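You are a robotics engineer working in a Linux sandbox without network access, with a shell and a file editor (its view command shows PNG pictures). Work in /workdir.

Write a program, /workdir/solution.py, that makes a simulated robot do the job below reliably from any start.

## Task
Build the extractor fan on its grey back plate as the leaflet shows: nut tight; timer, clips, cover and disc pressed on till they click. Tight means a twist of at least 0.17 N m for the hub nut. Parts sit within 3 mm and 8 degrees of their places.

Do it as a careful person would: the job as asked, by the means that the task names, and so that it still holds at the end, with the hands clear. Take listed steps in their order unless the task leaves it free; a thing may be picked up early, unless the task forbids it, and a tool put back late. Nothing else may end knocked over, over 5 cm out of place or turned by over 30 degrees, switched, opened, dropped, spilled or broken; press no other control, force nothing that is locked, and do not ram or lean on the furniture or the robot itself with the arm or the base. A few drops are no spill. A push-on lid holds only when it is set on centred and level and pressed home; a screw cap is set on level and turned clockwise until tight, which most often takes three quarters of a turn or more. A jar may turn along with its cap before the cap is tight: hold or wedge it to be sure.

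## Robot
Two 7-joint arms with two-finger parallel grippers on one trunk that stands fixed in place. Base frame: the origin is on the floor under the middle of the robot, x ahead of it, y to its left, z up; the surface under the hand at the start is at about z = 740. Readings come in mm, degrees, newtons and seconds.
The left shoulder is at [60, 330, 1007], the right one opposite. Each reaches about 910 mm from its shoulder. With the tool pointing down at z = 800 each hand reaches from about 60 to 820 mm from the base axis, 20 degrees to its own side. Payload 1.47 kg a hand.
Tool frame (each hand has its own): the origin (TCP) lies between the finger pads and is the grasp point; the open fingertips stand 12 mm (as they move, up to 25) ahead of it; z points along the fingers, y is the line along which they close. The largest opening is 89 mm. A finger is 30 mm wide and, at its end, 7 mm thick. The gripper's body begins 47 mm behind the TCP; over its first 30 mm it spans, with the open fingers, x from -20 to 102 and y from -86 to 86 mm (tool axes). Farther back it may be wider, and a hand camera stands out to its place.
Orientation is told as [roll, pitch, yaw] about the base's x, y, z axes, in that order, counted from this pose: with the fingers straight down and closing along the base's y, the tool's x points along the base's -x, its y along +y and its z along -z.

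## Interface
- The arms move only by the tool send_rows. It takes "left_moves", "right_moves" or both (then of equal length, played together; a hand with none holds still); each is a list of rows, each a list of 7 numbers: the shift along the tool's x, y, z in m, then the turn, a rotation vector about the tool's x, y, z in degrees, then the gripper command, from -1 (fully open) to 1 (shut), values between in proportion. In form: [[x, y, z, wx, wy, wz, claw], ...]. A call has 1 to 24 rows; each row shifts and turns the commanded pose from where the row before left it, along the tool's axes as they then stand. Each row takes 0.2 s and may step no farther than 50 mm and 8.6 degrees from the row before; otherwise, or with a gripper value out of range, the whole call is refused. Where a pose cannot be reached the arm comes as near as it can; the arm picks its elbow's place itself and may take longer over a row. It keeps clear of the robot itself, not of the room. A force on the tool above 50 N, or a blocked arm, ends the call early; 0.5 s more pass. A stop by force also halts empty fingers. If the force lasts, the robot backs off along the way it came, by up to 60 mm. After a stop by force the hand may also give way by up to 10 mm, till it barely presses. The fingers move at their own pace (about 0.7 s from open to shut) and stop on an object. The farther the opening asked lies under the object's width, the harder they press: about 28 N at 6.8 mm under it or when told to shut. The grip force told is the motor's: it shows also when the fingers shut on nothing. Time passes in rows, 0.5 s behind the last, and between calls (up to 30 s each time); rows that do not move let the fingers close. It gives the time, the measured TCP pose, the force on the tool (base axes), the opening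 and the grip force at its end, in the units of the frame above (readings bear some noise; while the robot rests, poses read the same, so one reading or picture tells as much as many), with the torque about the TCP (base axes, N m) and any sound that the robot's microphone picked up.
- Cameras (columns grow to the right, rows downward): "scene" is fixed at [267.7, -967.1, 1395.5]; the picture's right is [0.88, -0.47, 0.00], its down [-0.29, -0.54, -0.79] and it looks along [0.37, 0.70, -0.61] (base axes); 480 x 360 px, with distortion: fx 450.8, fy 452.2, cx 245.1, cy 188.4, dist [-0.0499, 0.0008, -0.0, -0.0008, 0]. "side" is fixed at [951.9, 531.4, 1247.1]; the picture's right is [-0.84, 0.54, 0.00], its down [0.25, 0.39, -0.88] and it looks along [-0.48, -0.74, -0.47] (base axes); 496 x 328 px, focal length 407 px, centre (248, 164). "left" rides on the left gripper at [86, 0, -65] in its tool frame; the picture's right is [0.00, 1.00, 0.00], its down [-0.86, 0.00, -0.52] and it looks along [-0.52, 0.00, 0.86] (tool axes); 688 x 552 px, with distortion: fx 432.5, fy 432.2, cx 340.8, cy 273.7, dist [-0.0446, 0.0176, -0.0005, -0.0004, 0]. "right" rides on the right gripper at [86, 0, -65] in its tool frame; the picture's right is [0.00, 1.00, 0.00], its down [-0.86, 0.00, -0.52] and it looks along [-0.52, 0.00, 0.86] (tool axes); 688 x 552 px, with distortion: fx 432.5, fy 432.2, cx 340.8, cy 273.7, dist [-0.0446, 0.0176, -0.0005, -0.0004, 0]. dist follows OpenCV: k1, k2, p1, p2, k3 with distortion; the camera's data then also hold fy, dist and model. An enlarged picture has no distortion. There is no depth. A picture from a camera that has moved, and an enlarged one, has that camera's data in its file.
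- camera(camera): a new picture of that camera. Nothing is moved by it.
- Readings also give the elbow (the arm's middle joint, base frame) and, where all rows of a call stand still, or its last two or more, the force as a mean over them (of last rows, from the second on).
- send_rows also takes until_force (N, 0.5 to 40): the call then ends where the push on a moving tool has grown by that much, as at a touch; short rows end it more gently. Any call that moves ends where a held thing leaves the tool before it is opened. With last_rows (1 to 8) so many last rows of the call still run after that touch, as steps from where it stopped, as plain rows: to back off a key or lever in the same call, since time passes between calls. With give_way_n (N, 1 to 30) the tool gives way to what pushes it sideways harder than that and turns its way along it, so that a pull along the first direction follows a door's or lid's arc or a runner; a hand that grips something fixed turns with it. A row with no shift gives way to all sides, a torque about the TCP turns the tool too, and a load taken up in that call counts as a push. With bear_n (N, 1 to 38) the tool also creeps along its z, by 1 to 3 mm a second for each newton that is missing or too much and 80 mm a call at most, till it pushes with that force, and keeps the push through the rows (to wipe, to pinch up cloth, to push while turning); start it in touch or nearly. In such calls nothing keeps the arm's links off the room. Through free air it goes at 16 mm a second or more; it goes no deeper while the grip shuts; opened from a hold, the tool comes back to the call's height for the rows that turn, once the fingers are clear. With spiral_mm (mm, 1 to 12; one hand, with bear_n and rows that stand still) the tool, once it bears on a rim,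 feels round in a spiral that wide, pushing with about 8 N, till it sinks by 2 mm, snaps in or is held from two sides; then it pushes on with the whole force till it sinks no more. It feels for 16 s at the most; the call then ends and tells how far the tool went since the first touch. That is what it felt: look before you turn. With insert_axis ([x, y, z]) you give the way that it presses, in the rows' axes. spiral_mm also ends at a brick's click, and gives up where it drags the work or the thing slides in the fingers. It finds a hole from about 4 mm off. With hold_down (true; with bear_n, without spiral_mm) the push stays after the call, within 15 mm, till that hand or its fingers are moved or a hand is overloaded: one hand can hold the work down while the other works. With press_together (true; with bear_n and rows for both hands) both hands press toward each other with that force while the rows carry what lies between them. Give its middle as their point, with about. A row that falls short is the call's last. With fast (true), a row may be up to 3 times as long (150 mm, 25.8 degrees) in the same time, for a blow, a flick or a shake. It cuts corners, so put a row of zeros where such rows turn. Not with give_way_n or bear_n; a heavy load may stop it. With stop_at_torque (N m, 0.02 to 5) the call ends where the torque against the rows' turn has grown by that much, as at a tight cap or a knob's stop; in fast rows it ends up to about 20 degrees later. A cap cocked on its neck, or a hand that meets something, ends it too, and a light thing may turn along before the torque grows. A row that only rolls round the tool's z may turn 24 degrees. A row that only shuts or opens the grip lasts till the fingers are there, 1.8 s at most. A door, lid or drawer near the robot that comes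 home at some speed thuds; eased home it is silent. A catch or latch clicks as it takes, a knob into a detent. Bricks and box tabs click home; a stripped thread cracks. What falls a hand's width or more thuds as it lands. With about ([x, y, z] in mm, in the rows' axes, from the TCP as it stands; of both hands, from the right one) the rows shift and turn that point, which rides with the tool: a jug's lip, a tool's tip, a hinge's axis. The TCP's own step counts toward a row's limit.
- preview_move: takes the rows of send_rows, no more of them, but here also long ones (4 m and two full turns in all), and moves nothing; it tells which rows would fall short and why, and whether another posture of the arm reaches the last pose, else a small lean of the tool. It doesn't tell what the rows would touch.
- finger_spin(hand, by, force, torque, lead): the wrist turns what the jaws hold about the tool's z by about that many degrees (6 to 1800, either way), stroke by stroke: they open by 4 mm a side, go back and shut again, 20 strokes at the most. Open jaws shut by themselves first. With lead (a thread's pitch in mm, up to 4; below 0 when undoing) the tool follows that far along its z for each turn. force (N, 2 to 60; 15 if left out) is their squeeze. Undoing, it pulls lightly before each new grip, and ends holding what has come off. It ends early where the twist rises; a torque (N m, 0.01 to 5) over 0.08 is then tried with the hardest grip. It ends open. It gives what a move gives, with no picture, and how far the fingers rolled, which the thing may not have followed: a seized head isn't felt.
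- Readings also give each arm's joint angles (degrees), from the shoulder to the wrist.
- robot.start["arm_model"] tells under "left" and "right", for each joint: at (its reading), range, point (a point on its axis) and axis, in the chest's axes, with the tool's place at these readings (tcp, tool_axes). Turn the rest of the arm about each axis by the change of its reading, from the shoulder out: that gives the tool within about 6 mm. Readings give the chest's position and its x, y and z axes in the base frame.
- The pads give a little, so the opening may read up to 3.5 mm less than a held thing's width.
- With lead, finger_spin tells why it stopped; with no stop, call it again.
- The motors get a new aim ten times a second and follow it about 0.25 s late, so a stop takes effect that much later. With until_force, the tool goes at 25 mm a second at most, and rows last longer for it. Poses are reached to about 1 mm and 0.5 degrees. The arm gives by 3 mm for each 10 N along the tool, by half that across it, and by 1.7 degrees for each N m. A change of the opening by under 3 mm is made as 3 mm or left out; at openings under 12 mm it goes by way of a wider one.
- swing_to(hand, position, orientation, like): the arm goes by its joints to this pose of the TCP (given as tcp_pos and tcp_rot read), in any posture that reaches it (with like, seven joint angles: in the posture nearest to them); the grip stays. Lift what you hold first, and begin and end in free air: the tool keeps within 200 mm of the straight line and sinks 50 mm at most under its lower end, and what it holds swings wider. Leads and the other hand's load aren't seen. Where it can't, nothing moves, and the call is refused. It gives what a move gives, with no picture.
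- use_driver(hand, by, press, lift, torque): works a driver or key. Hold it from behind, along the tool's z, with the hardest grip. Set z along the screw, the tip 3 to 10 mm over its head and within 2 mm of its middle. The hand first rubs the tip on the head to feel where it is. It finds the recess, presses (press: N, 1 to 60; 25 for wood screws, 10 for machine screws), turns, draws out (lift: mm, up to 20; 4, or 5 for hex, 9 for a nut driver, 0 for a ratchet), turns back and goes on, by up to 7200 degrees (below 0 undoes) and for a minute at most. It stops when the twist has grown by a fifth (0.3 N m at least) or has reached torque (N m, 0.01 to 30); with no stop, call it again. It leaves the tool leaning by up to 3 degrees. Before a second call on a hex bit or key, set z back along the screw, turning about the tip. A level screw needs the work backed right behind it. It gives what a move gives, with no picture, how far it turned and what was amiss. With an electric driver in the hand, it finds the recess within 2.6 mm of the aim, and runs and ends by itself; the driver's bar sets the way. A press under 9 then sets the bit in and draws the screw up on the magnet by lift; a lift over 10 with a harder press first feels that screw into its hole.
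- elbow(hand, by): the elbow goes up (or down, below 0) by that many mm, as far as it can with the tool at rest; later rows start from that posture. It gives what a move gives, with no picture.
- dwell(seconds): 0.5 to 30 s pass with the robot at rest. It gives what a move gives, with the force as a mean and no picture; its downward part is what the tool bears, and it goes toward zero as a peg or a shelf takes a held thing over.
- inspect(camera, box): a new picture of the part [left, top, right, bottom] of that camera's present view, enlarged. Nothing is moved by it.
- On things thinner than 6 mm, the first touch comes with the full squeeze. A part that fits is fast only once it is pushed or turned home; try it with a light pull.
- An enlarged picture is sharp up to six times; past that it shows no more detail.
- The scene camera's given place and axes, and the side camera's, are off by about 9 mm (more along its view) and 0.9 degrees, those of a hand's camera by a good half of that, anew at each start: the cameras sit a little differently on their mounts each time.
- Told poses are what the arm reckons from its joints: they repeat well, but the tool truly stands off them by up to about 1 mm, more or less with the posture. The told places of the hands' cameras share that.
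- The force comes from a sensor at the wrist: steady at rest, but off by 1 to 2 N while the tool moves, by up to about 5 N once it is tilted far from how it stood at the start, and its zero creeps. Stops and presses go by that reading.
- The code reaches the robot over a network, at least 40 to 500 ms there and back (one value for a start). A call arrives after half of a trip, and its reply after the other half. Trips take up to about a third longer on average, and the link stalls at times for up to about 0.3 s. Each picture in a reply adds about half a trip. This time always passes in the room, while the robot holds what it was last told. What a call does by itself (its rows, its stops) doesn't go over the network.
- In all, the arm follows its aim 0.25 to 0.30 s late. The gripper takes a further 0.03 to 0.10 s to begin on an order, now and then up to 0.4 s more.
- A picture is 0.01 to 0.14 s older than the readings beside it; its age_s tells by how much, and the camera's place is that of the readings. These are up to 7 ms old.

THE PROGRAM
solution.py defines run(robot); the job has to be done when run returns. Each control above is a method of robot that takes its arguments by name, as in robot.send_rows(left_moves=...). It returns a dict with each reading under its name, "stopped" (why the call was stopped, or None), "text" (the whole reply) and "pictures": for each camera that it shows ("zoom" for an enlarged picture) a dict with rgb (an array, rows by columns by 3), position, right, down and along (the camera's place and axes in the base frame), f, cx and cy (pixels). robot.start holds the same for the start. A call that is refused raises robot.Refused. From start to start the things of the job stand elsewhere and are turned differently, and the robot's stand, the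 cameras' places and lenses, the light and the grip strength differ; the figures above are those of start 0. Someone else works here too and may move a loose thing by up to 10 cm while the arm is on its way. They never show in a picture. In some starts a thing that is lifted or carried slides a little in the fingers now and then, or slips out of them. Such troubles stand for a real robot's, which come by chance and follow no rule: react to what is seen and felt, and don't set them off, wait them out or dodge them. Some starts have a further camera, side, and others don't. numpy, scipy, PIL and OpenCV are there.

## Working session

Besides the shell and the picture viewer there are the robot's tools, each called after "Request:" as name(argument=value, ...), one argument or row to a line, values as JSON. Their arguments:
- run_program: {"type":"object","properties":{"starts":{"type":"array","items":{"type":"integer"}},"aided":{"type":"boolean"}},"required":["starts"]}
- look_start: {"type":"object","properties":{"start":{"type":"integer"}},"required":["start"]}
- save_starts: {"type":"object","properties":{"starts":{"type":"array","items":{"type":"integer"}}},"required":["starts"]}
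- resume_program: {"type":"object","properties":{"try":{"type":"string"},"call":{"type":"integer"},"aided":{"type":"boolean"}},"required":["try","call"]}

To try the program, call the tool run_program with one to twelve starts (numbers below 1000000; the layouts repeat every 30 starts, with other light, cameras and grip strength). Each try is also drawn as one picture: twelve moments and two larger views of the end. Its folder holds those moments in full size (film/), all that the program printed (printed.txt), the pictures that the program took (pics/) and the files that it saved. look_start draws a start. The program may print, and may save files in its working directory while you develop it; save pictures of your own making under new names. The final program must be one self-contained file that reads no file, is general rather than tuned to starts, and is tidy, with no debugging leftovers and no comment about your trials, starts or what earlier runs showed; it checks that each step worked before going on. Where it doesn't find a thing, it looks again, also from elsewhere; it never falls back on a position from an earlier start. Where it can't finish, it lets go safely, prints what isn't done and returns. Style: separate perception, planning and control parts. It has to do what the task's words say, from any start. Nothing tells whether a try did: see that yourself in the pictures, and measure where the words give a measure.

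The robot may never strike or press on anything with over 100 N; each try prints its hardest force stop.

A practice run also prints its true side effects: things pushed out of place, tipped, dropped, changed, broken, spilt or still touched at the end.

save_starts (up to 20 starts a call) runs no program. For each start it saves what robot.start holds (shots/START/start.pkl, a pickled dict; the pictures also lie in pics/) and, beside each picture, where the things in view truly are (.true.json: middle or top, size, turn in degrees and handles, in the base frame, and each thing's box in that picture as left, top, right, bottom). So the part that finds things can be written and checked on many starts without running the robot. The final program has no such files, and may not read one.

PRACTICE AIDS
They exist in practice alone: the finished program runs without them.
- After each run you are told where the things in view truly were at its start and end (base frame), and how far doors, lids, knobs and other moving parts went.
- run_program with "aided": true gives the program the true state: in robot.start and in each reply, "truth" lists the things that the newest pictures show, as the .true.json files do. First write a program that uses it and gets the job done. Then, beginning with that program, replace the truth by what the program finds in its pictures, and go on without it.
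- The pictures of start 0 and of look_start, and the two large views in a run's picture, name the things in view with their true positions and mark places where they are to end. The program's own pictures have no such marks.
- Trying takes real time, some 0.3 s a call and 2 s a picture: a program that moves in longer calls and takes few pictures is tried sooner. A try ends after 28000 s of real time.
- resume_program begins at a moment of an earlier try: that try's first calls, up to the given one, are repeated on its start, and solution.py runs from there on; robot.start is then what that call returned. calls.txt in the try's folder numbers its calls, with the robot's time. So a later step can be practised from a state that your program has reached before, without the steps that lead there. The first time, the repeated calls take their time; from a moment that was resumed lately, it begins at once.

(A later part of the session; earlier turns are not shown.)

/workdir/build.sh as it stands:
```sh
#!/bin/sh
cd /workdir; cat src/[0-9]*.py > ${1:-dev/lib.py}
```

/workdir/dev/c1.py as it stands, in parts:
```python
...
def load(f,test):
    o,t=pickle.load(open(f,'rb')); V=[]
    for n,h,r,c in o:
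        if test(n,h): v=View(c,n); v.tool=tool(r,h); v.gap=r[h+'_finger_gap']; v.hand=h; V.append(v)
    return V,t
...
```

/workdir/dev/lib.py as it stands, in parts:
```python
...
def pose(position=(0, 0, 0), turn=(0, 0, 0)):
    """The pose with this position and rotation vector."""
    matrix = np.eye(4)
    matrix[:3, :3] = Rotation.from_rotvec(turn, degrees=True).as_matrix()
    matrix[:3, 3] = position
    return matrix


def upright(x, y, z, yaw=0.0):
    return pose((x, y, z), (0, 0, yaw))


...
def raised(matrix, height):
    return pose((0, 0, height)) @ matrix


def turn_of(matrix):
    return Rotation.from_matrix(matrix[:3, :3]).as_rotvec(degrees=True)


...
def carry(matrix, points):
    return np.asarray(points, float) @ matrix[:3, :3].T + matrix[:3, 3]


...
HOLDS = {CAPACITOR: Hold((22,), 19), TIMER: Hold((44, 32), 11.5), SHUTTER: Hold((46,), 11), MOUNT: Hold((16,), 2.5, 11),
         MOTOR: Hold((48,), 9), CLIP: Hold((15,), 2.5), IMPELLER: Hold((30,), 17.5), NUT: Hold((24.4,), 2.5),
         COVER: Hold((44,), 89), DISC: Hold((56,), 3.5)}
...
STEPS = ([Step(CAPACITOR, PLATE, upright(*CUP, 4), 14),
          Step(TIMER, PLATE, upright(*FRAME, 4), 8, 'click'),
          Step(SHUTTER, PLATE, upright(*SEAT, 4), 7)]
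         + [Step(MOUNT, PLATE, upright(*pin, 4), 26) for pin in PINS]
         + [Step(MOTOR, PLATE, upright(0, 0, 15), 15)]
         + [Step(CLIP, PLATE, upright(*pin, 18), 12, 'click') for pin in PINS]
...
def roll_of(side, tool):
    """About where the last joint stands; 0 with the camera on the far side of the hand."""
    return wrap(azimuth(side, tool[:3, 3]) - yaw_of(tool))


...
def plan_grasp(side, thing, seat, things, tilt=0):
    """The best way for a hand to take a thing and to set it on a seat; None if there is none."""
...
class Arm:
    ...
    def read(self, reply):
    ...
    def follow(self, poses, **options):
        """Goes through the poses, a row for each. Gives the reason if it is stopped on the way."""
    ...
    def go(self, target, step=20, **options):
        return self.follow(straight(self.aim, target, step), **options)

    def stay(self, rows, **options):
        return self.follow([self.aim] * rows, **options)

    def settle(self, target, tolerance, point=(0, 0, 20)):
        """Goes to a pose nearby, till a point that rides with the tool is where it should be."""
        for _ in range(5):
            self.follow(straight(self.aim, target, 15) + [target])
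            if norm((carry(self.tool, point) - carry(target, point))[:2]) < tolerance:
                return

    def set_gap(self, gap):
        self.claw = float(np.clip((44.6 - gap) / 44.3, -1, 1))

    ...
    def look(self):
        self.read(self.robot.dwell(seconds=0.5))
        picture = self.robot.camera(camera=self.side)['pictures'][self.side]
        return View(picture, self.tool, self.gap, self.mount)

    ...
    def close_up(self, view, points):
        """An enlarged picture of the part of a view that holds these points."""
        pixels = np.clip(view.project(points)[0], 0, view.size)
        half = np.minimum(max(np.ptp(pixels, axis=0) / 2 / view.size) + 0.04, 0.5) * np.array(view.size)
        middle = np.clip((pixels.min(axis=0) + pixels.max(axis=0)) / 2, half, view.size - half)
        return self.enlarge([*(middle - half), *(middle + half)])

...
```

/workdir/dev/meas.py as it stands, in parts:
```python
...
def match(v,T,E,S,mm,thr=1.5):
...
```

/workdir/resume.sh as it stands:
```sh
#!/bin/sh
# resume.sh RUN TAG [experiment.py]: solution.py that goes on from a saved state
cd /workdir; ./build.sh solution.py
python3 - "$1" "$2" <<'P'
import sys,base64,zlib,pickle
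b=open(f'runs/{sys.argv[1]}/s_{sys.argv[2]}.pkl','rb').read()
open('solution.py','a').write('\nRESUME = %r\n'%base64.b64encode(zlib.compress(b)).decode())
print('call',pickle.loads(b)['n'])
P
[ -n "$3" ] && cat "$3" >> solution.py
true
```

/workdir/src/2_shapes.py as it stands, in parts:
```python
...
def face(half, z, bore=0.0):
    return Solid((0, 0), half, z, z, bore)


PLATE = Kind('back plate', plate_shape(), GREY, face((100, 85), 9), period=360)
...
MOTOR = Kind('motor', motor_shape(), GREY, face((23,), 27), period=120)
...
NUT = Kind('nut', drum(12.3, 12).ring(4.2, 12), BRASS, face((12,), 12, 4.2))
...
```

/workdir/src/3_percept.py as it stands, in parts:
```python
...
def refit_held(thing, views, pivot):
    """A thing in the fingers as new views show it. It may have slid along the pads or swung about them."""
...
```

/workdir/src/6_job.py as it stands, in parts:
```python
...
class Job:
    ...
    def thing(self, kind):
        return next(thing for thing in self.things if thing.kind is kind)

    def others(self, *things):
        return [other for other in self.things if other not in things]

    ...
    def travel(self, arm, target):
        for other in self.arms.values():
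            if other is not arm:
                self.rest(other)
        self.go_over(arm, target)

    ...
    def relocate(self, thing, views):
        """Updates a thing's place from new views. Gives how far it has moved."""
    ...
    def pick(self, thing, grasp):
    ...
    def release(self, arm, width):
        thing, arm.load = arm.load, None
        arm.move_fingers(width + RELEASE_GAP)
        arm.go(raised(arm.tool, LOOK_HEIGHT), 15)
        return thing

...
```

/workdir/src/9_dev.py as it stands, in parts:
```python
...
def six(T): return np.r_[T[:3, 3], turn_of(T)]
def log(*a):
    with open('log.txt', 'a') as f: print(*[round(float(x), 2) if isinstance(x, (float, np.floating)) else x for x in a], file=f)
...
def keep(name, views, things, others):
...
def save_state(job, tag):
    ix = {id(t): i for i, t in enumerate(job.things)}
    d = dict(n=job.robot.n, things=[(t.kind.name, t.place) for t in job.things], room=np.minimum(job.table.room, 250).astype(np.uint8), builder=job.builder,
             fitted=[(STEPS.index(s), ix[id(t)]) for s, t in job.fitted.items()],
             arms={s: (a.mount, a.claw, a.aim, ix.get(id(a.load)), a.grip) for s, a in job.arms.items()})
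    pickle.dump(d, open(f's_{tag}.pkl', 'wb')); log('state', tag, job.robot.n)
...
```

```bash
cd /workdir; cat > dev/e1.py <<'E'
def experiment(job):
    step = STEPS[11]; arm = job.arms[job.builder]; thing = job.thing(NUT); base = job.thing(MOTOR); plate = job.thing(PLATE)
    grasp = plan_grasp(job.builder, thing, base.place @ step.seat, job.things)
    job.pick(thing, grasp)
    offset = step.seat @ upright(0, 0, 0, grasp.turn)
    job.travel(arm, raised(base.place @ offset, step.entry + 17) @ inv(arm.grip))
    view = arm.look()
    soles = carry(thing.place, thing.kind.shape.soles)
    views = [view, arm.close_up(view, np.vstack([soles, soles + (0, 0, thing.kind.face.top), soles - (0, 0, 25)]))]
    held = refit_held(thing, views, (0, 0, HOLDS[thing.kind].tips + 4))
    arm.grip, thing.place = inv(arm.tool) @ held.place, held.place
    job.relocate(plate, views)
    job.relocate(base, views)
    seat = base.place @ offset
    arm.settle(raised(seat, step.entry + 3) @ inv(arm.grip), 0.55, arm.grip[:3, 3])
    arm.go(raised(seat, -3) @ inv(arm.grip), 3, until_force=6)
    log('down', six(inv(seat) @ thing.place))
    save_state(job, 'nutdown')
    for k in range(4):
        arm.read(job.robot.finger_spin(hand=arm.side, by=1800, force=15, torque=0.2, lead=1.25))
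        log('spun', six(inv(seat) @ thing.place), {k: v for k, v in arm.reply.items() if not re.match('left|right|chest|text|pic', k)})
        save_state(job, f'spun{k}')
        job.relocate(plate, [arm.look()])
        if 'tw' in arm.reply['text'].split('chest axes')[1] or arm.reply['stopped']: break
E
./resume.sh 017_start1 11 dev/e1.py
```

```text
call 251
```

Request:
resume_program(
  try="017_start1",
  call=251,
)

```text
start 1: the program crashed; ended at 589 s after 27 calls; force stops 0; side effects: none; picture: runs/018_start1/film.png
truly, at the start (base frame, mm): fan back plate middle [358.0, -197.0, 755.0], turned 6.0 degrees; motor mount middle [477.0, -59.0, 745.0], turned -155.0 degrees; motor mount middle [239.0, 64.0, 745.0], turned -125.0 degrees; motor mount middle [375.0, -37.0, 745.0], turned -38.0 degrees; fan motor middle [578.0, -166.0, 773.0], turned 80.0 degrees; impeller middle [542.0, 118.0, 753.0], turned -2.0 degrees; draught shutter middle [379.0, 158.0, 750.0], turned 38.0 degrees; capacitor middle [414.0, 82.0, 760.0], turned 177.0 degrees; push clip middle [328.0, -32.0, 747.0], turned -21.0 degrees; push clip middle [455.0, 185.0, 747.0], turned -117.0 degrees; push clip middle [426.0, 5.0, 747.0], turned -177.0 degrees; hub nut middle [271.0, 147.0, 746.0], turned -67.0 degrees; timer module middle [289.0, 232.0, 752.0], turned -19.0 degrees; grille cover middle [568.0, -525.0, 791.0], turned 173.0 degrees; trim disc middle [629.0, -296.0, 749.0], turned 0.0 degrees; leaflet middle [793.0, -39.0, 873.0], turned -96.0 degrees
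truly, at the end (base frame, mm): fan back plate middle [364.0, -191.0, 755.0], turned 92.0 degrees; motor mount middle [330.0, -213.0, 749.0], turned -78.0 degrees; motor mount middle [399.0, -209.0, 749.0], turned -129.0 degrees; motor mount middle [362.0, -150.0, 749.0], turned -1.0 degrees; fan motor middle [355.0, -196.0, 788.0], turned -149.0 degrees; impeller middle [365.0, -190.0, 796.0], turned 58.0 degrees; draught shutter middle [367.0, -253.0, 754.0], turned 95.0 degrees; capacitor middle [311.0, -125.0, 764.0], turned -120.0 degrees; push clip middle [362.0, -151.0, 766.0], turned 26.0 degrees; push clip middle [399.0, -209.0, 766.0], turned -6.0 degrees; push clip middle [330.0, -212.0, 766.0], turned 154.0 degrees; hub nut middle [364.0, -191.0, 816.0], turned -24.0 degrees; timer module middle [406.0, -119.0, 757.0], turned 92.0 degrees; grille cover middle [568.0, -525.0, 791.0], turned 173.0 degrees; trim disc middle [629.0, -296.0, 749.0], turned 0.0 degrees; leaflet middle [793.0, -39.0, 873.0], turned -96.0 degrees
Traceback (most recent call last):
  File "solution.py", line 1206, in run
    if 'experiment' in globals(): return experiment(job)  # DEV
                                         ~~~~~~~~~~^^^^^
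  File "solution.py", line 1293, in experiment
    job.relocate(plate, [arm.look()])
    ~~~~~~~~~~~~^^^^^^^^^^^^^^^^^^^^^
  File "solution.py", line 1102, in relocate
    raise Trouble(f'the {thing.kind.name} is not where it was')
<run_path>.Trouble: the back plate is not where it was
```

```bash
cd /workdir; ls -d runs/018*; sed 's/  */ /g' runs/018*/log.txt | tail -32 | cut -c1-400; tail -3 runs/018*/calls.txt
```

```text
runs/018_start1
 . 394.5 r [ 367.9 -190.5 864.8] [ 0. 0.1 -158.4] F [ 0.1 -0.2 -0.8] T 0.0 g 24.8 27.9 j [-51. -26. 23.]
 . 395.6 r [ 367.9 -190.3 864.8] [ 0. 0.1 -158.4] F [ 0. 0.3 -0.5] T 0.0 g 24.8 27.9 j [-51. -26. 23.]
refit back plate [-1.89 -0.37 -0.12 0. 0. -0.62] 0.44
keep 2 refit
refit motor [ 0.59 1.56 0.16 0. 0. -0.18] 0.7
keep 3 refit
 . 397.4 r [ 366.5 -190.7 851.3] [ 0. 0.1 -158.9] F [-0.1 0.5 -0.5] T 0.0 g 24.8 27.8 j [-52. -26. 23.]
 . 398.4 r [ 366.7 -190.6 851.6] [ 0. 0.1 -158.9] F [ 0. 0.3 -0.5] T 0.0 g 24.8 27.4 j [-52. -26. 23.]
 . 399.5 r [ 365.2 -190.7 851.6] [ 0. 0.1 -158.9] F [ 0. 0.4 -0.6] T 0.0 g 24.8 28.2 j [-52. -26. 23.]
 . 400.5 r [ 365.2 -190.7 851.6] [ 0. 0.1 -158.9] F [ 0. 0.3 -0.6] T 0.0 g 24.8 28.1 j [-52. -26. 23.]
 . 401.6 r [ 366. -191.4 851.3] [ 0. 0.1 -158.9] F [-0.2 0.3 -0.6] T 0.0 g 24.8 27.9 j [-52. -26. 23.]
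 . 403.1 r [ 365.7 -191.1 844.3] [ 0. 0.2 -158.9] F [-0.1 -0.3 0.2] T 0.01 g 24.8 28.8 j [-53. -26. 23.] stopped in row 5 (right hand): the force on the tool changed by as much as was asked; the commanded pose now lies on the row's line, as far along as the tool got
down [ 0.11 -0.22 6.62 0.03 -0.05 0.02]
state nutdown 269
 . 463.8 r [ 365.9 -189.9 839.8] [-0.8 0.5 50.8] F [ 0. 0.1 -0.2] T 0.0 g 38.0 0.1 j [ 22. 7. 149.] fingers rolled: 1050.0 strokes: 7
spun [ 0.21 1.61 2.12 0.88 -0.73 -150.27] {'stopped': None, 'time': 463.8, 'fingers rolled': 1050.0, 'strokes': 7}
state spun0 270
 . 464.8 r [ 365.9 -189.9 839.7] [-0.8 0.5 50.8] F [ 0.1 0.1 -0.2] T 0.0 g 38.0 0.1 j [ 22. 7. 149.]
refit back plate [ 3.23 5. -0.51 0. 0. -0.53] 0.57
keep 4 refit
 . 525.7 r [ 363.3 -189.4 838.4] [ 0.2 0.9 41. ] F [-0.1 -0.2 -0.1] T 0.0 g 38.0 0.0 j [ 31. 12. 155.] fingers rolled: 910.0 strokes: 6
spun [ -2.57 0.19 0.72 -0.68 -0.89 -160.08] {'stopped': None, 'time': 525.7, 'fingers rolled': 910.0, 'strokes': 6}
state spun1 273
 . 526.8 r [ 363.3 -189.4 838.4] [ 0.2 0.9 41.1] F [-0.3 0. 0.1] T 0.0 g 38.0 0.1 j [ 31. 12. 155.]
refit back plate [-3.08 0.03 -0.5 0. 0. -0.42] 0.48
keep 5 refit
 . 587.4 r [ 364.5 -189.5 837.6] [ 1. 0.3 82.6] F [ 0.1 -0.1 0. ] T 0.0 g 38.0 0.1 j [ 37. 14. 111.] fingers rolled: 420.0 strokes: 7
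spun [ -2.15 0.85 -0.08 -1.24 -0.2 -118.48] {'stopped': None, 'time': 587.4, 'fingers rolled': 420.0, 'strokes': 7}
state spun2 276
 . 588.5 r [ 364.5 -189.5 837.6] [ 1. 0.3 82.6] F [ 0.1 -0.2 -0.1] T 0.0 g 38.0 0.0 j [ 37. 14. 111.]
refit back plate [-3.33 -4.94 -0.06 0. 0. -2.63] 0.17
keep 6 refit
276 587.4 s finger_spin
277 588.5 s dwell
278 588.6 s camera
```

```bash
cd /workdir; cat > dev/e1.py <<'E'
def experiment(job):
    import time
    step = STEPS[11]; arm = job.arms[job.builder]; thing = job.thing(NUT); base = job.thing(MOTOR); plate = job.thing(PLATE)
    log(job.robot.start.get('arm_model'))
    grasp = plan_grasp(job.builder, thing, base.place @ step.seat, job.things)
    job.pick(thing, grasp)
    offset = step.seat @ upright(0, 0, 0, grasp.turn)
    job.travel(arm, raised(base.place @ offset, step.entry + 17) @ inv(arm.grip))
    view = arm.look()
    soles = carry(thing.place, thing.kind.shape.soles)
    views = [view, arm.close_up(view, np.vstack([soles, soles + (0, 0, thing.kind.face.top), soles - (0, 0, 25)]))]
    held = refit_held(thing, views, (0, 0, HOLDS[thing.kind].tips + 4))
    arm.grip, thing.place = inv(arm.tool) @ held.place, held.place
    job.relocate(base, views)
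    seat = base.place @ offset
    arm.settle(raised(seat, step.entry + 3) @ inv(arm.grip), 0.55, arm.grip[:3, 3])
    arm.go(raised(seat, -3) @ inv(arm.grip), 3, until_force=6)
    log('down', six(inv(seat) @ thing.place))
    def roll(by, step=24, tail=0, **o):
        n = int(np.ceil(abs(by) / step))
        return arm.follow([arm.aim @ pose(turn=(0, 0, by * k / n)) for k in range(1, n + 1)], **o)
    def regrip():
        arm.set_gap(34); arm.stay(1)
        roll(-120 - roll_of(arm.side, arm.tool))
        arm.set_gap(0); arm.stay(1)
    total = 0
    for k in range(12):
        t0 = time.time(); r0 = roll_of(arm.side, arm.tool)
        s = roll(120 - r0, bear_n=6, stop_at_torque=0.07)
        total += roll_of(arm.side, arm.tool) - r0
        log('stroke', k, total, six(inv(seat) @ thing.place), s, time.time() - t0)
        regrip()
        if s: break
    save_state(job, 'seated')
    for k in range(40):
        s = roll(6, 3, bear_n=15)
        log('tighten', k, roll_of(arm.side, arm.tool), arm.reply[arm.side + '_wrist_torque'])
        if 'heard' in arm.reply['text']: break
    job.release(arm, 25)
    keep('done', [arm.look()], [plate], job.others(plate))
E
./resume.sh 017_start1 11 dev/e1.py
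```

```text
call 251
```

Request:
resume_program(
  try="017_start1",
  call=251,
)

```text
start 1: the program ran to its end; ended at 475 s after 74 calls; force stops 0; side effects: none; picture: runs/019_start1/film.png
truly, at the start (base frame, mm): fan back plate middle [358.0, -197.0, 755.0], turned 6.0 degrees; motor mount middle [477.0, -59.0, 745.0], turned -155.0 degrees; motor mount middle [239.0, 64.0, 745.0], turned -125.0 degrees; motor mount middle [375.0, -37.0, 745.0], turned -38.0 degrees; fan motor middle [578.0, -166.0, 773.0], turned 80.0 degrees; impeller middle [542.0, 118.0, 753.0], turned -2.0 degrees; draught shutter middle [379.0, 158.0, 750.0], turned 38.0 degrees; capacitor middle [414.0, 82.0, 760.0], turned 177.0 degrees; push clip middle [328.0, -32.0, 747.0], turned -21.0 degrees; push clip middle [455.0, 185.0, 747.0], turned -117.0 degrees; push clip middle [426.0, 5.0, 747.0], turned -177.0 degrees; hub nut middle [271.0, 147.0, 746.0], turned -67.0 degrees; timer module middle [289.0, 232.0, 752.0], turned -19.0 degrees; grille cover middle [568.0, -525.0, 791.0], turned 173.0 degrees; trim disc middle [629.0, -296.0, 749.0], turned 0.0 degrees; leaflet middle [793.0, -39.0, 873.0], turned -96.0 degrees
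truly, at the end (base frame, mm): fan back plate middle [371.0, -189.0, 755.0], turned 6.0 degrees; motor mount middle [348.0, -156.0, 749.0], turned -166.0 degrees; motor mount middle [354.0, -225.0, 749.0], turned 144.0 degrees; motor mount middle [411.0, -185.0, 749.0], turned -87.0 degrees; fan motor middle [365.0, -180.0, 788.0], turned 125.0 degrees; impeller middle [371.0, -188.0, 796.0], turned 86.0 degrees; draught shutter middle [309.0, -195.0, 754.0], turned 6.0 degrees; capacitor middle [434.0, -133.0, 764.0], turned 152.0 degrees; push clip middle [411.0, -185.0, 766.0], turned -61.0 degrees; push clip middle [355.0, -225.0, 766.0], turned -93.0 degrees; push clip middle [348.0, -156.0, 766.0], turned 67.0 degrees; hub nut middle [371.0, -189.0, 820.0], turned 111.0 degrees; timer module middle [445.0, -227.0, 757.0], turned 6.0 degrees; grille cover middle [568.0, -525.0, 791.0], turned 173.0 degrees; trim disc middle [629.0, -296.0, 749.0], turned 0.0 degrees; leaflet middle [793.0, -39.0, 873.0], turned -96.0 degrees
```

```bash
cd /workdir; head -1 runs/019*/log.txt | grep -o "'range': [^]]*]" | tr '\n' ' '; sed -n '/^down/,$p' runs/019*/log.txt | sed 's/  */ /g; s/\[ /[/g' | grep -v '^tighten' | cut -c1-250
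```

```text
down [0.1 0.02 6.55 -0.05 -0.03 0.12]
 . 400.8 r [367.7 -190.6 843.9] [0.1 0.1 84.2] F [-2.4 -0.5 4.6] T 0.03 g 24.8 28.0 j [-28. -11. 128.]
stroke 0 117.03 [0.49 1.11 6.05 -0.06 -0.08 -116.98] None 12.12
 . 402.2 r [367.6 -190.6 843.9] [0.1 0.1 84.2] F [-0.1 0.3 -0.2] T 0.0 g 34.1 0.0 j [-28. -11. 128.]
 . 405.1 r [367.8 -190.3 841.2] [0.1 -0.1 -35.2] F [-0.1 0.2 -0.3] T 0.0 g 34.1 0.0 j [-69. -41. -89.]
 . 406.1 r [367.7 -190.2 841.1] [0. -0.1 -35.2] F [0. 0.5 -0.3] T 0.01 g 24.8 27.8 j [-69. -41. -89.]
 . 410.1 r [368.4 -190.3 840.3] [0. 0.2 84. ] F [-3.5 -1.4 7.7] T 0.02 g 24.8 28.5 j [-21. -8. 126.]
stroke 1 357.77 [0.91 1.77 2.45 0.06 -0.2 -117.18] None 17.49
 . 411.5 r [368.3 -190.3 840.3] [-0.1 0.2 84.1] F [0. 0.4 -0.1] T 0.0 g 33.5 0.1 j [-21. -8. 126.]
 . 414.3 r [367.5 -189.9 837.3] [0.1 -0.1 -35.5] F [-0.3 0.6 -0.3] T -0.01 g 33.5 0.0 j [-59. -29. -98.]
 . 415.4 r [367.9 -189.7 837.5] [0.1 -0.1 -35.6] F [0. 0.7 -0.1] T 0.01 g 24.1 27.9 j [-59. -29. -98.]
 . 419.4 r [368.1 -190.5 836.7] [0. 0. 84.1] F [0.2 -2.3 5. ] T 0.02 g 24.1 28.1 j [-14. -5. 124.]
stroke 2 597.93 [0.75 1.51 -1.15 0.06 0.04 -117.08] None 17.62
 . 420.9 r [368. -190.5 836.6] [0.1 0. 84.2] F [0.1 0.1 -0.2] T 0.0 g 33.5 0.1 j [-14. -5. 124.]
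 . 423.7 r [367.8 -190.4 834.2] [0.1 -0.1 -35.4] F [-0.2 0.2 -0.3] T -0.01 g 34.1 0.0 j [-48. -20. -105.]
 . 424.7 r [368.1 -189.6 835.2] [0.2 -0.2 -35.2] F [1. 2. 1.7] T 0.0 g 24.8 27.9 j [-48. -20. -105.]
 . 425.9 r [368. -190. 835.2] [0.1 -0.2 -61. ] F [-0.2 1.1 0.7] T 0.0 g 24.8 28.4 j [-42. -17. -82.] stopped in row 3 (right hand): the torque grew by the amount asked; the commanded pose is now the measured one
stroke 3 623.68 [1.45 0.95 -2.64 -0.23 -0.14 97.82] stopped in row 3 (right hand): the torque grew by the amount asked; the commanded pose is now the measured one 6.08
 . 426.9 r [368. -190. 835.1] [0.1 -0.2 -61. ] F [-0.3 0.2 -0.3] T 0.0 g 33.5 0.0 j [-42. -17. -82.]
 . 428.0 r [367.9 -189.8 835. ] [0.1 -0.2 -35.5] F [-0.2 0.1 -0.4] T 0.0 g 33.5 0.0 j [-45. -19. -106.]
 . 429.0 r [368.9 -190.8 835.2] [0.1 -0.2 -35.6] F [-0.3 0.1 0.1] T 0.02 g 24.8 28.3 j [-45. -19. -106.]
state seated 281
 . 430.0 r [370.3 -189.5 835. ] [0.2 -0.2 -41.5] F [-5.1 -3.9 18.9] T 0.04 g 24.8 28.5 j [-44. -18. -101.]
 . 431.1 r [370.3 -189.5 835. ] [0.3 -0.3 -47.6] F [-1.6 -1. 12.7] T 0.04 g 24.8 27.8 j [-43. -17. -95.]
 . 432.1 r [370.3 -189.5 835. ] [0.3 -0.3 -53.7] F [-2.7 -2. 15.3] T 0.05 g 24.8 28.3 j [-42. -16. -90.]
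 . 433.1 r [370.3 -189.5 835. ] [0.3 -0.3 -59.3] F [-2.9 -1. 15.3] T 0.06 g 24.8 28.2 j [-41. -16. -84.]
 . 434.2 r [370.4 -189.4 835. ] [0.3 -0.2 -65.5] F [-2.4 -1.5 15.4] T 0.07 g 24.8 27.7 j [-40. -15. -78.]
 . 435.2 r [370.4 -189.4 834.9] [0.3 -0.2 -71.3] F [-2.5 -1.5 15.1] T 0.07 g 24.8 27.7 j [-39. -15. -73.]
 . 436.3 r [370.4 -189.4 834.9] [0.3 -0.2 -77.3] F [-2.5 -1.1 15.2] T 0.07 g 24.8 27.7 j [-38. -14. -67.]
 . 437.3 r [370.4 -189.3 834.9] [0.3 -0.2 -83.3] F [-2.4 -1.8 15.1] T 0.08 g 24.8 28.4 j [-36. -14. -62.]
 . 438.4 r [370.5 -189.3 834.9] [0.3 -0.1 -89.6] F [-2.6 -1.4 14.8] T 0.08 g 24.8 28.0 j [-36. -13. -56.]
 . 439.4 r [370.5 -189.2 834.9] [0.3 -0.1 -95.4] F [-2.3 -2. 14.6] T 0.09 g 24.8 28.0 j [-34. -13. -50.]
 . 440.4 r [370.5 -189.2 834.8] [0.3 0. -101.6] F [-2.4 -1.1 14.7] T 0.1 g 24.8 28.0 j [-33. -12. -45.]
 . 441.5 r [370.5 -189.2 834.9] [0.3 0. -107.3] F [-2.4 -2.1 14.9] T 0.08 g 24.8 27.9 j [-32. -12. -39.]
 . 442.5 r [370.5 -189.2 834.8] [0.3 0.2 -113.5] F [-2.4 -1.6 14.5] T 0.1 g 24.8 28.4 j [-32. -12. -33.]
 . 443.6 r [370.5 -189. 834.8] [0.3 0.1 -119.4] F [-3. -1.7 14.3] T 0.1 g 24.8 27.7 j [-30. -11. -28.]
 . 444.6 r [370.4 -189. 834.8] [0.3 0.3 -125.3] F [-3.1 -1.6 14.6] T 0.11 g 24.8 27.7 j [-30. -11. -22.]
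 . 445.6 r [370.4 -188.9 834.6] [0.3 0.3 -131.3] F [-3.3 -2.2 14.9] T 0.1 g 24.8 27.8 j [-28. -10. -16.]
 . 446.7 r [370.4 -188.9 834.6] [0.3 0.3 -137.3] F [-2.6 -2.4 14.5] T 0.12 g 24.8 27.9 j [-28. -10. -11.]
 . 447.7 r [370.4 -188.8 834.6] [0.3 0.4 -143.5] F [-2.8 -1.7 14.4] T 0.14 g 24.8 28.0 j [-26. -10. -5.]
 . 448.8 r [370.4 -188.8 834.5] [0.3 0.5 -149.4] F [-3.7 -2.7 17.1] T 0.15 g 24.8 28.2 j [-26. -9. 1.]
 . 449.8 r [370.4 -188.7 834.5] [0.2 0.6 -155.2] F [-2.8 -1.3 14.8] T 0.15 g 24.8 27.8 j [-25. -9. 6.]
 . 450.8 r [370.5 -188.7 834.5] [0.2 0.4 -161.3] F [-2.3 -0.4 13.9] T 0.13 g 24.8 27.8 j [-24. -8. 12.]
 . 451.9 r [370.5 -188.6 834.5] [0.2 0.5 -167.3] F [-3. -1.5 14.5] T 0.13 g 24.8 27.8 j [-23. -8. 18.]
 . 452.9 r [370.5 -188.7 834.5] [0.1 0.6 -173.2] F [-1.9 0. 13.5] T 0.16 g 24.8 28.7 j [-22. -8. 24.]
 . 453.9 r [370.6 -188.7 834.5] [0. 0.6 -179.2] F [-3. 0.1 16.1] T 0.15 g 24.8 28.2 j [-21. -8. 30.]
 . 455.0 r [370.7 -188.6 834.5] [0. 0.5 174.7] F [-3.3 -0.5 15.9] T 0.15 g 24.8 27.7 j [-20. -7. 35.]
 . 456.0 r [370.7 -188.6 834.5] [0. 0.6 168.8] F [-3.3 -0.1 15.8] T 0.16 g 24.8 27.6 j [-19. -7. 41.]
 . 457.1 r [370.7 -188.6 834.5] [0. 0.5 162.7] F [-1.9 0.3 13.4] T 0.15 g 24.8 27.7 j [-18. -7. 47.]
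 . 458.1 r [370.7 -188.6 834.6] [-0.2 0.5 156.8] F [-2. 0.7 13.3] T 0.15 g 24.8 27.8 j [-18. -6. 52.]
 . 459.1 r [370.8 -188.6 834.6] [-0.2 0.5 150.7] F [-2.9 0.1 15.7] T 0.14 g 24.8 28.0 j [-16. -6. 58.]
 . 460.2 r [370.9 -188.5 834.6] [-0.2 0.4 144.6] F [-2.8 0.2 15.6] T 0.13 g 24.8 27.9 j [-16. -6. 64.]
 . 461.2 r [370.9 -188.5 834.6] [-0.3 0.5 138.8] F [-2.3 0.6 15.6] T 0.15 g 24.8 27.5 j [-15. -6. 70.]
 . 462.3 r [370.9 -188.5 834.6] [-0.4 0.5 132.6] F [-2.2 0.3 15.5] T 0.14 g 24.8 28.2 j [-14. -5. 76.]
 . 463.3 r [371.2 -188.6 834.8] [-0.3 0.2 126.6] F [-2.9 -0.1 15.4] T 0.11 g 24.8 27.7 j [-13. -5. 81.]
 . 464.3 r [371.1 -188.6 834.8] [-0.5 0.3 121. ] F [-2.1 0. 15.5] T 0.11 g 24.8 28.2 j [-12. -4. 87.]
 . 465.4 r [371.2 -188.6 834.8] [-0.4 0.2 115. ] F [-2.3 0. 15.7] T 0.14 g 24.8 28.0 j [-12. -4. 93.]
 . 466.4 r [371.2 -188.6 834.8] [-0.4 0.1 108.6] F [-2.1 0.2 15.4] T 0.15 g 24.4 27.5 j [-11. -4. 99.]
 . 467.4 r [371.2 -188.6 834.8] [-0.4 0.1 102.6] F [-2. 0.6 15.2] T 0.15 g 24.4 27.4 j [-10. -4. 104.]
 . 468.5 r [371.3 -188.6 834.8] [-0.5 0.1 97. ] F [-2.1 0.1 15.6] T 0.16 g 24.4 27.7 j [-9. -3. 110.]
 . 469.5 r [371.3 -188.6 834.8] [-0.5 0. 90.6] F [-1.8 0. 15.2] T 0.14 g 24.4 28.3 j [-8. -3. 116.]
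 . 470.6 r [371.3 -188.7 834.8] [-0.5 -0.1 84.7] F [-0.9 0.5 12.9] T 0.13 g 24.4 27.5 j [-7. -3. 122.]
 . 472.4 r [371.2 -188.7 834.9] [-0.4 0. 84.7] F [0.1 0.1 -0.3] T 0.0 g 33.1 0.2 j [-7. -3. 122.]
 . 473.9 r [368.1 -190.2 882.8] [-0.4 0. 84.2] F [-0.3 0.4 -0.2] T 0.0 g 33.1 0.0 j [-6. -3. 123.]
 . 474.9 r [368.2 -190.1 882.7] [-0.4 0. 84.2] F [-0.1 0. -0.3] T -0.01 g 33.1 0.0 j [-6. -3. 123.]
keep 3 done
```

```bash
cd /workdir; python3 - <<'E'
s=open('dev/e1.py').read()
i=s.index("    def roll(")
s=s[:i]+'''    def rolls(start, by, step=24):
        n = int(np.ceil(abs(by) / step))
        return [start @ pose(turn=(0, 0, by * k / n)) for k in range(1, n + 1)]
    arm.load = None
    home = arm.aim.copy(); total = 0
    def send(poses, claws, **o):
        steps = [inv(a) @ b for a, b in zip([arm.aim] + poses, poses)]
        rows = [[*(np.round(s[:3, 3], 6) / 1000).tolist(), *np.round(turn_of(s), 6).tolist(), c] for s, c in zip(steps, claws)]
        r = job.robot.send_rows(**{arm.side + '_moves': rows}, **o)
        arm.read(r)
        if not r['stopped']: arm.aim = poses[-1]
        return r['stopped']
    op = (44.6 - 34) / 44.3
    def regrip(z):
        back = rolls(arm.aim, -120 - roll_of(arm.side, arm.aim))
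        down = raised(back[-1], z - back[-1][2, 3])
        send([arm.aim] + back + [down, down], [op] * (len(back) + 2) + [1])
    for k in range(14):
        t0 = time.time(); r0 = roll_of(arm.side, arm.tool)
        low = raised(arm.aim, -1.5); P = [low] + rolls(low, 120 - r0)
        s = send(P, [1] * len(P), stop_at_torque=0.07)
        total += roll_of(arm.side, arm.tool) - r0
        log('stroke', k, total, s, time.time() - t0)
        regrip(home[2, 3] + 1.5 - min(total / 360 * 1.25, 6.6))
        if s: break
    save_state(job, 'seated')
    send([raised(arm.aim, -2.5), raised(arm.aim, -5)], [1, 1])
    for k in range(38):
        s = send(rolls(arm.aim, 6, 6), [1])
        if 'heard' in arm.reply['text']: break
    send([raised(arm.aim, 5)], [1])
    job.release(arm, 25)
    keep('done', [arm.look()], [plate], job.others(plate))
'''
s=s.replace("    log(job.robot.start.get('arm_model'))\n","")
open('dev/e1.py','w').write(s)
E
./resume.sh 017_start1 11 dev/e1.py; python3 -c "
import pickle
d=pickle.load(open('/workdir/shots/1/start.pkl','rb'))
for s in ('left','right'): print([j['range'] for j in d['arm_model'][s]['joints']] if 'joints' in d['arm_model'][s] else d['arm_model'][s])"
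```

```text
call 251
{'at': [74.24, -26.52, -54.22, 120.86, -21.91, 76.46, -151.53], 'range': [[-175.0, 175.0], [-116.0, 118.0], [-175.0, 175.0], [-3.0, 181.0], [-175.0, 175.0], [-95.0, 178.0], [-175.0, 175.0]], 'point': [[60.0, 330.0, 0.0], [60.0, 330.0, 0.0], [24.5, 455.9, 262.2], [72.9, 441.0, 275.9], [394.2, 299.6, 265.3], [394.2, 299.6, 265.3], [460.9, 263.4, 168.2]], 'axis': [[0.0, 0.0, -1.0], [0.9624, 0.2716, 0.0], [0.1213, -0.4297, -0.8948], [0.3656, 0.8574, -0.3622], [-0.8544, 0.4635, 0.235], [0.477, 0.8789, 0.0005], [0.0006, -0.0008, 1.0]], 'slides': [False, False, False, False, False, False, False], 'tcp': [460.8, 263.6, 18.4], 'tool_axes': [[-1.0, 0.0003, 0.0006], [0.0003, 1.0, 0.0008], [-0.0006, 0.0008, -1.0]]}
{'at': [83.26, -27.97, -49.37, 119.7, -21.28, 80.03, -138.67], 'range': [[-175.0, 175.0], [-116.0, 118.0], [-175.0, 175.0], [-3.0, 181.0], [-175.0, 175.0], [-95.0, 178.0], [-175.0, 175.0]], 'point': [[60.0, -330.0, 0.0], [60.0, -330.0, 0.0], [43.9, -466.5, 258.8], [87.0, -441.2, 274.8], [368.4, -231.5, 287.0], [368.4, -231.5, 287.0], [425.7, -181.4, 190.1]], 'axis': [[0.0, 0.0, 1.0], [-0.9931, 0.1173, 0.0], [-0.055, -0.4658, 0.8832], [-0.5681, 0.742, 0.356], [0.7405, 0.6496, -0.1722], [-0.6597, 0.7515, -0.0016], [0.0018, -0.0006, -1.0]], 'slides': [False, False, False, False, False, False, False], 'tcp': [426.0, -181.5, 40.3], 'tool_axes': [[-1.0, 0.0009, -0.0018], [0.0009, 1.0, -0.0006], [0.0018, -0.0006, -1.0]]}
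```

Request:
resume_program(
  try="017_start1",
  call=251,
)

```text
start 1: the program ran to its end; ended at 515 s after 81 calls; force stops 0; side effects: none; picture: runs/020_start1/film.png
truly, at the start (base frame, mm): fan back plate middle [358.0, -197.0, 755.0], turned 6.0 degrees; motor mount middle [477.0, -59.0, 745.0], turned -155.0 degrees; motor mount middle [239.0, 64.0, 745.0], turned -125.0 degrees; motor mount middle [375.0, -37.0, 745.0], turned -38.0 degrees; fan motor middle [578.0, -166.0, 773.0], turned 80.0 degrees; impeller middle [542.0, 118.0, 753.0], turned -2.0 degrees; draught shutter middle [379.0, 158.0, 750.0], turned 38.0 degrees; capacitor middle [414.0, 82.0, 760.0], turned 177.0 degrees; push clip middle [328.0, -32.0, 747.0], turned -21.0 degrees; push clip middle [455.0, 185.0, 747.0], turned -117.0 degrees; push clip middle [426.0, 5.0, 747.0], turned -177.0 degrees; hub nut middle [271.0, 147.0, 746.0], turned -67.0 degrees; timer module middle [289.0, 232.0, 752.0], turned -19.0 degrees; grille cover middle [568.0, -525.0, 791.0], turned 173.0 degrees; trim disc middle [629.0, -296.0, 749.0], turned 0.0 degrees; leaflet middle [793.0, -39.0, 873.0], turned -96.0 degrees
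truly, at the end (base frame, mm): fan back plate middle [367.0, -191.0, 755.0], turned -176.0 degrees; motor mount middle [390.0, -224.0, 749.0], turned 12.0 degrees; motor mount middle [385.0, -155.0, 749.0], turned -38.0 degrees; motor mount middle [326.0, -193.0, 749.0], turned 91.0 degrees; fan motor middle [372.0, -199.0, 788.0], turned -57.0 degrees; impeller middle [366.0, -190.0, 796.0], turned 149.0 degrees; draught shutter middle [429.0, -186.0, 754.0], turned -175.0 degrees; capacitor middle [303.0, -246.0, 764.0], turned -30.0 degrees; push clip middle [327.0, -194.0, 766.0], turned 117.0 degrees; push clip middle [384.0, -155.0, 766.0], turned 85.0 degrees; push clip middle [389.0, -224.0, 766.0], turned -114.0 degrees; hub nut middle [367.0, -191.0, 816.0], turned 64.0 degrees; timer module middle [294.0, -151.0, 757.0], turned -176.0 degrees; grille cover middle [568.0, -525.0, 791.0], turned 173.0 degrees; trim disc middle [629.0, -296.0, 749.0], turned 0.0 degrees; leaflet middle [793.0, -39.0, 873.0], turned -96.0 degrees
```

```bash
cd /workdir; sed -n '/^down/,$p' runs/020*/log.txt | sed 's/  */ /g; s/\[ /[/g; s/ j \[[^]]*\]//' | grep -v '^tighten' | cut -c1-170
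```

```text
down [-0.21 -0.29 7.12 -0.01 -0.01 0.28]
 . 403.6 r [366.9 -190.5 843.4] [0.1 0. 84.2] F [-1.3 -0.5 2.4] T 0.03 g 24.8 27.6
stroke 0 118.48 None 10.76
 . 407.8 r [366.6 -189.9 844.9] [0.1 0. -35.7] F [-0.2 -0.2 -0.1] T 0.01 g 24.4 27.7
 . 411.9 r [366.9 -190.7 843.8] [0. 0. 84.5] F [-1.3 -0.4 3.3] T 0.03 g 24.4 27.6
stroke 1 358.13 None 18.29
 . 415.8 r [366.7 -189.9 844. ] [0.1 0. -35.4] F [0.3 0.3 -0.1] T 0.02 g 24.4 27.6
 . 419.7 r [366.9 -190.6 843.2] [-0.1 0. 83.9] F [-0.7 -0.3 3.4] T 0.03 g 24.1 27.9
stroke 2 598.71 None 20.01
 . 424.1 r [367.1 -190.1 843.8] [-0.1 0. -35.4] F [-0.4 0.1 0. ] T 0.01 g 24.8 28.1
 . 428.3 r [367.3 -190. 842.6] [-0.3 0. 84.1] F [2.3 0.8 1.9] T -0.02 g 24.8 27.6
stroke 3 839.21 None 19.19
 . 432.5 r [367. -190.2 842.3] [0.1 0.1 -35.7] F [0.6 0.9 -0.2] T 0.01 g 24.8 27.6
 . 437.0 r [366.6 -190.6 841.8] [0. 0. 84.1] F [-0.5 0.2 3.1] T 0.02 g 24.4 28.0
stroke 4 1079.38 None 20.3
 . 441.0 r [367.2 -190.1 841.8] [0.1 0. -35.8] F [0. -0.1 -0.3] T 0.01 g 24.1 27.9
 . 444.3 r [367. -189.7 840.9] [-0.1 0. 84.6] F [0.6 2.1 1.7] T 0.0 g 24.1 28.2
stroke 5 1319.05 None 19.16
 . 448.2 r [366.8 -190.1 840.7] [0.1 0. -35.4] F [-0.1 0.1 -0.5] T 0.02 g 24.8 27.8
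 . 451.7 r [367. -190.1 839.9] [0.1 0.1 83.9] F [-1.1 -0.6 3.1] T 0.02 g 24.8 27.3
stroke 6 1559.74 None 18.27
 . 455.8 r [366.6 -190.1 839.9] [-0.1 0. -35.3] F [0. 1.5 -0.1] T 0.02 g 24.8 27.5
 . 459.2 r [366.9 -190.5 839. ] [-0.1 -0.1 84.3] F [-0.6 0.2 0. ] T -0.03 g 24.8 28.1
stroke 7 1800.06 None 18.73
 . 463.4 r [366.7 -189.9 839.2] [0.2 0. -35.4] F [0.2 0.3 0. ] T 0.02 g 24.1 27.9
 . 466.9 r [366.8 -190.2 838.4] [-0.1 -0.1 83.8] F [-0.9 0.1 3.6] T 0.02 g 24.1 28.2
stroke 8 2040.8 None 20.01
 . 471.2 r [366.7 -190.2 839.3] [0.1 0. -35.6] F [0.4 0.9 -0.2] T 0.02 g 24.8 27.7
 . 473.2 r [367.1 -190.2 838.7] [-0.1 0. -150.7] F [0.1 -0.2 0. ] T -0.17 g 23.7 28.0 stopped in row 8 (right hand): the torque grew by the amount asked; the commanded po
stroke 9 2155.88 stopped in row 8 (right hand): the torque grew by the amount asked; the commanded pose is now the measured one 11.73
 . 476.2 r [366.9 -190.5 838.8] [0.1 0.1 -35.6] F [0. 0. -0.1] T -0.06 g 24.4 27.6
state seated 288
 . 477.2 r [367.3 -190.2 838.8] [0.1 0.1 -35.6] F [-4.7 -3.1 13.6] T -0.06 g 24.4 27.6
 . 478.0 r [367.7 -190.2 837.9] [-0.1 0.1 -41.3] F [-3.4 -3.4 11.6] T 0.04 g 24.1 28.0
 . 478.9 r [367.9 -189.3 837.5] [0.5 0.2 -46.9] F [-0.9 1. 8. ] T 0.29 g 24.1 27.7
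 . 479.8 r [368.2 -189.3 837.2] [0.1 0.1 -52.6] F [-1.2 -0.4 6.5] T 0.38 g 24.4 28.1
 . 480.7 r [367.8 -189.5 837.1] [0.3 0.2 -58.9] F [0. -0.7 6.5] T 0.3 g 24.4 28.0
 . 481.5 r [368. -189.5 836.7] [0.3 0.1 -64.7] F [-1.1 -0.4 6. ] T 0.28 g 24.8 28.3
 . 482.3 r [368. -189.6 836.2] [0. 0. -71.] F [-1.3 -0.9 6.5] T 0.21 g 24.8 27.8
 . 483.2 r [367.9 -189.8 835.8] [0.1 0.1 -76.9] F [0. -0.1 3.5] T 0.15 g 24.8 28.1
 . 484.0 r [367.8 -190.1 835.5] [0.2 0.3 -83.4] F [-0.4 0.1 4.2] T 0.07 g 24.4 28.7
 . 484.9 r [367.6 -189.3 835.4] [0.2 0.4 -89. ] F [0. 0.7 4.4] T 0.15 g 24.1 27.9
 . 485.7 r [367.7 -189.6 835.3] [0.1 0.2 -95. ] F [0.2 -0.3 4.6] T 0.28 g 24.1 27.5
 . 486.6 r [367.6 -189.5 835.3] [0.1 0.3 -100.7] F [0. 0.3 4.1] T 0.33 g 24.1 28.2
 . 487.5 r [367.9 -189.6 835.3] [0.1 0.4 -106.6] F [0.4 0.3 4. ] T 0.26 g 24.1 28.0
 . 488.3 r [368.1 -189.5 835.3] [0.1 0.3 -113. ] F [0.2 0.2 4.6] T 0.29 g 24.1 27.6
 . 489.1 r [367.6 -189.2 835.3] [0.1 0.3 -119. ] F [0.3 0. 3.9] T 0.26 g 24.1 28.0
 . 490.0 r [368.1 -189.4 835.3] [0. 0.4 -124.8] F [0.3 0.2 4. ] T 0.26 g 24.1 27.7
 . 490.8 r [368. -189.8 835.3] [0. 0.3 -131. ] F [0.3 0.3 3.9] T 0.28 g 24.1 28.0
 . 491.7 r [367.4 -190.5 835.2] [0. 0.3 -137. ] F [0. -0.1 2.3] T 0.21 g 24.1 27.8
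 . 492.5 r [367.9 -190.2 835.2] [0. 0.3 -142.9] F [-0.2 -0.4 3.1] T 0.24 g 24.1 27.6
 . 493.3 r [367.1 -189.4 835.1] [-0.1 0.3 -148.9] F [-0.6 0.8 3. ] T 0.21 g 24.1 27.8
 . 494.2 r [367. -189.5 835.1] [-0.1 0.3 -154.9] F [-0.7 0.2 3.3] T 0.22 g 24.1 28.0
 . 495.0 r [366.7 -190.4 835.1] [-0.2 0.2 -161.1] F [-0.1 0.1 3.2] T 0.31 g 24.1 27.5
 . 495.9 r [366.8 -190.3 835.1] [-0.2 0.2 -167. ] F [0. 0.1 3.7] T 0.23 g 24.1 28.2
 . 496.7 r [366.9 -190.3 835.1] [-0.2 0.2 -173. ] F [-0.2 0.2 3.4] T 0.26 g 24.1 28.2
 . 497.5 r [367. -190.1 835.1] [-0.2 0.2 -178.8] F [-0.1 0. 3.4] T 0.27 g 24.1 27.6
 . 498.4 r [367.2 -189.7 835.2] [-0.3 0.1 175.2] F [0.4 0.1 2.5] T 0.31 g 24.1 27.2
 . 499.2 r [367. -190.1 835.2] [-0.3 0.1 169.1] F [0.4 0.4 3. ] T 0.21 g 24.1 27.4
 . 500.0 r [367.1 -189.9 835.2] [-0.3 0.1 163.1] F [-0.1 -0.3 3.7] T 0.26 g 24.1 27.5
 . 500.9 r [367.3 -189.8 835.2] [-0.3 0.1 157. ] F [-0.3 0.2 3.4] T 0.27 g 24.1 27.7
 . 501.7 r [367.3 -190.3 835.3] [-0.3 -0.2 151. ] F [0.8 0.3 3. ] T 0.22 g 24.1 28.2
 . 502.6 r [367.2 -190.1 835.3] [-0.3 -0.2 145.1] F [0.1 -0.1 3.2] T 0.24 g 24.1 27.9
 . 503.4 r [367.3 -189.7 835.2] [-0.3 -0.1 138.8] F [-0.3 0.2 3.5] T 0.22 g 24.1 28.0
 . 504.2 r [367.1 -189.8 835.2] [-0.3 -0.1 133. ] F [0.9 0.7 2.5] T 0.21 g 24.1 27.7
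 . 505.1 r [366.8 -189.8 835.2] [-0.3 -0.1 127. ] F [0.1 -0.2 2.9] T 0.33 g 24.1 27.9
 . 505.9 r [367.2 -190.4 835.1] [-0.3 -0.1 121. ] F [-1.1 0.2 3.7] T 0.21 g 24.1 27.8
 . 506.8 r [367.2 -190.4 835.1] [-0.3 -0.1 115. ] F [0. 0.3 3.4] T 0.25 g 24.1 27.8
 . 507.8 r [367.3 -190.3 835.1] [-0.1 -0.1 109. ] F [-0.2 -0.2 3.4] T 0.26 g 24.1 27.8
 . 508.6 r [367.4 -190.4 835.1] [-0.1 -0.1 103. ] F [0.1 -0.1 3.6] T 0.26 g 24.1 27.8
 . 509.5 r [367.2 -190.2 835.1] [-0.2 -0.1 97.2] F [-0.3 0.2 3.5] T 0.26 g 24.1 28.1
 . 510.4 r [366.6 -190.7 835.9] [-0.1 -0.1 96.6] F [0.2 0. 0.1] T -0.01 g 24.1 28.3
 . 511.9 r [367.5 -190.2 838.6] [-0.1 -0.1 96.7] F [0. 0. 0.] T -0.01 g 33.1 0.1
 . 513.3 r [367.7 -190.3 893.9] [-0.2 -0.1 96.6] F [-0.1 0.2 -0.2] T -0.01 g 33.1 0.1
 . 514.4 r [367.6 -190.3 893.5] [-0.1 -0.1 96.6] F [0.1 0.1 -0.1] T -0.01 g 33.1 0.0
keep 3 done
```

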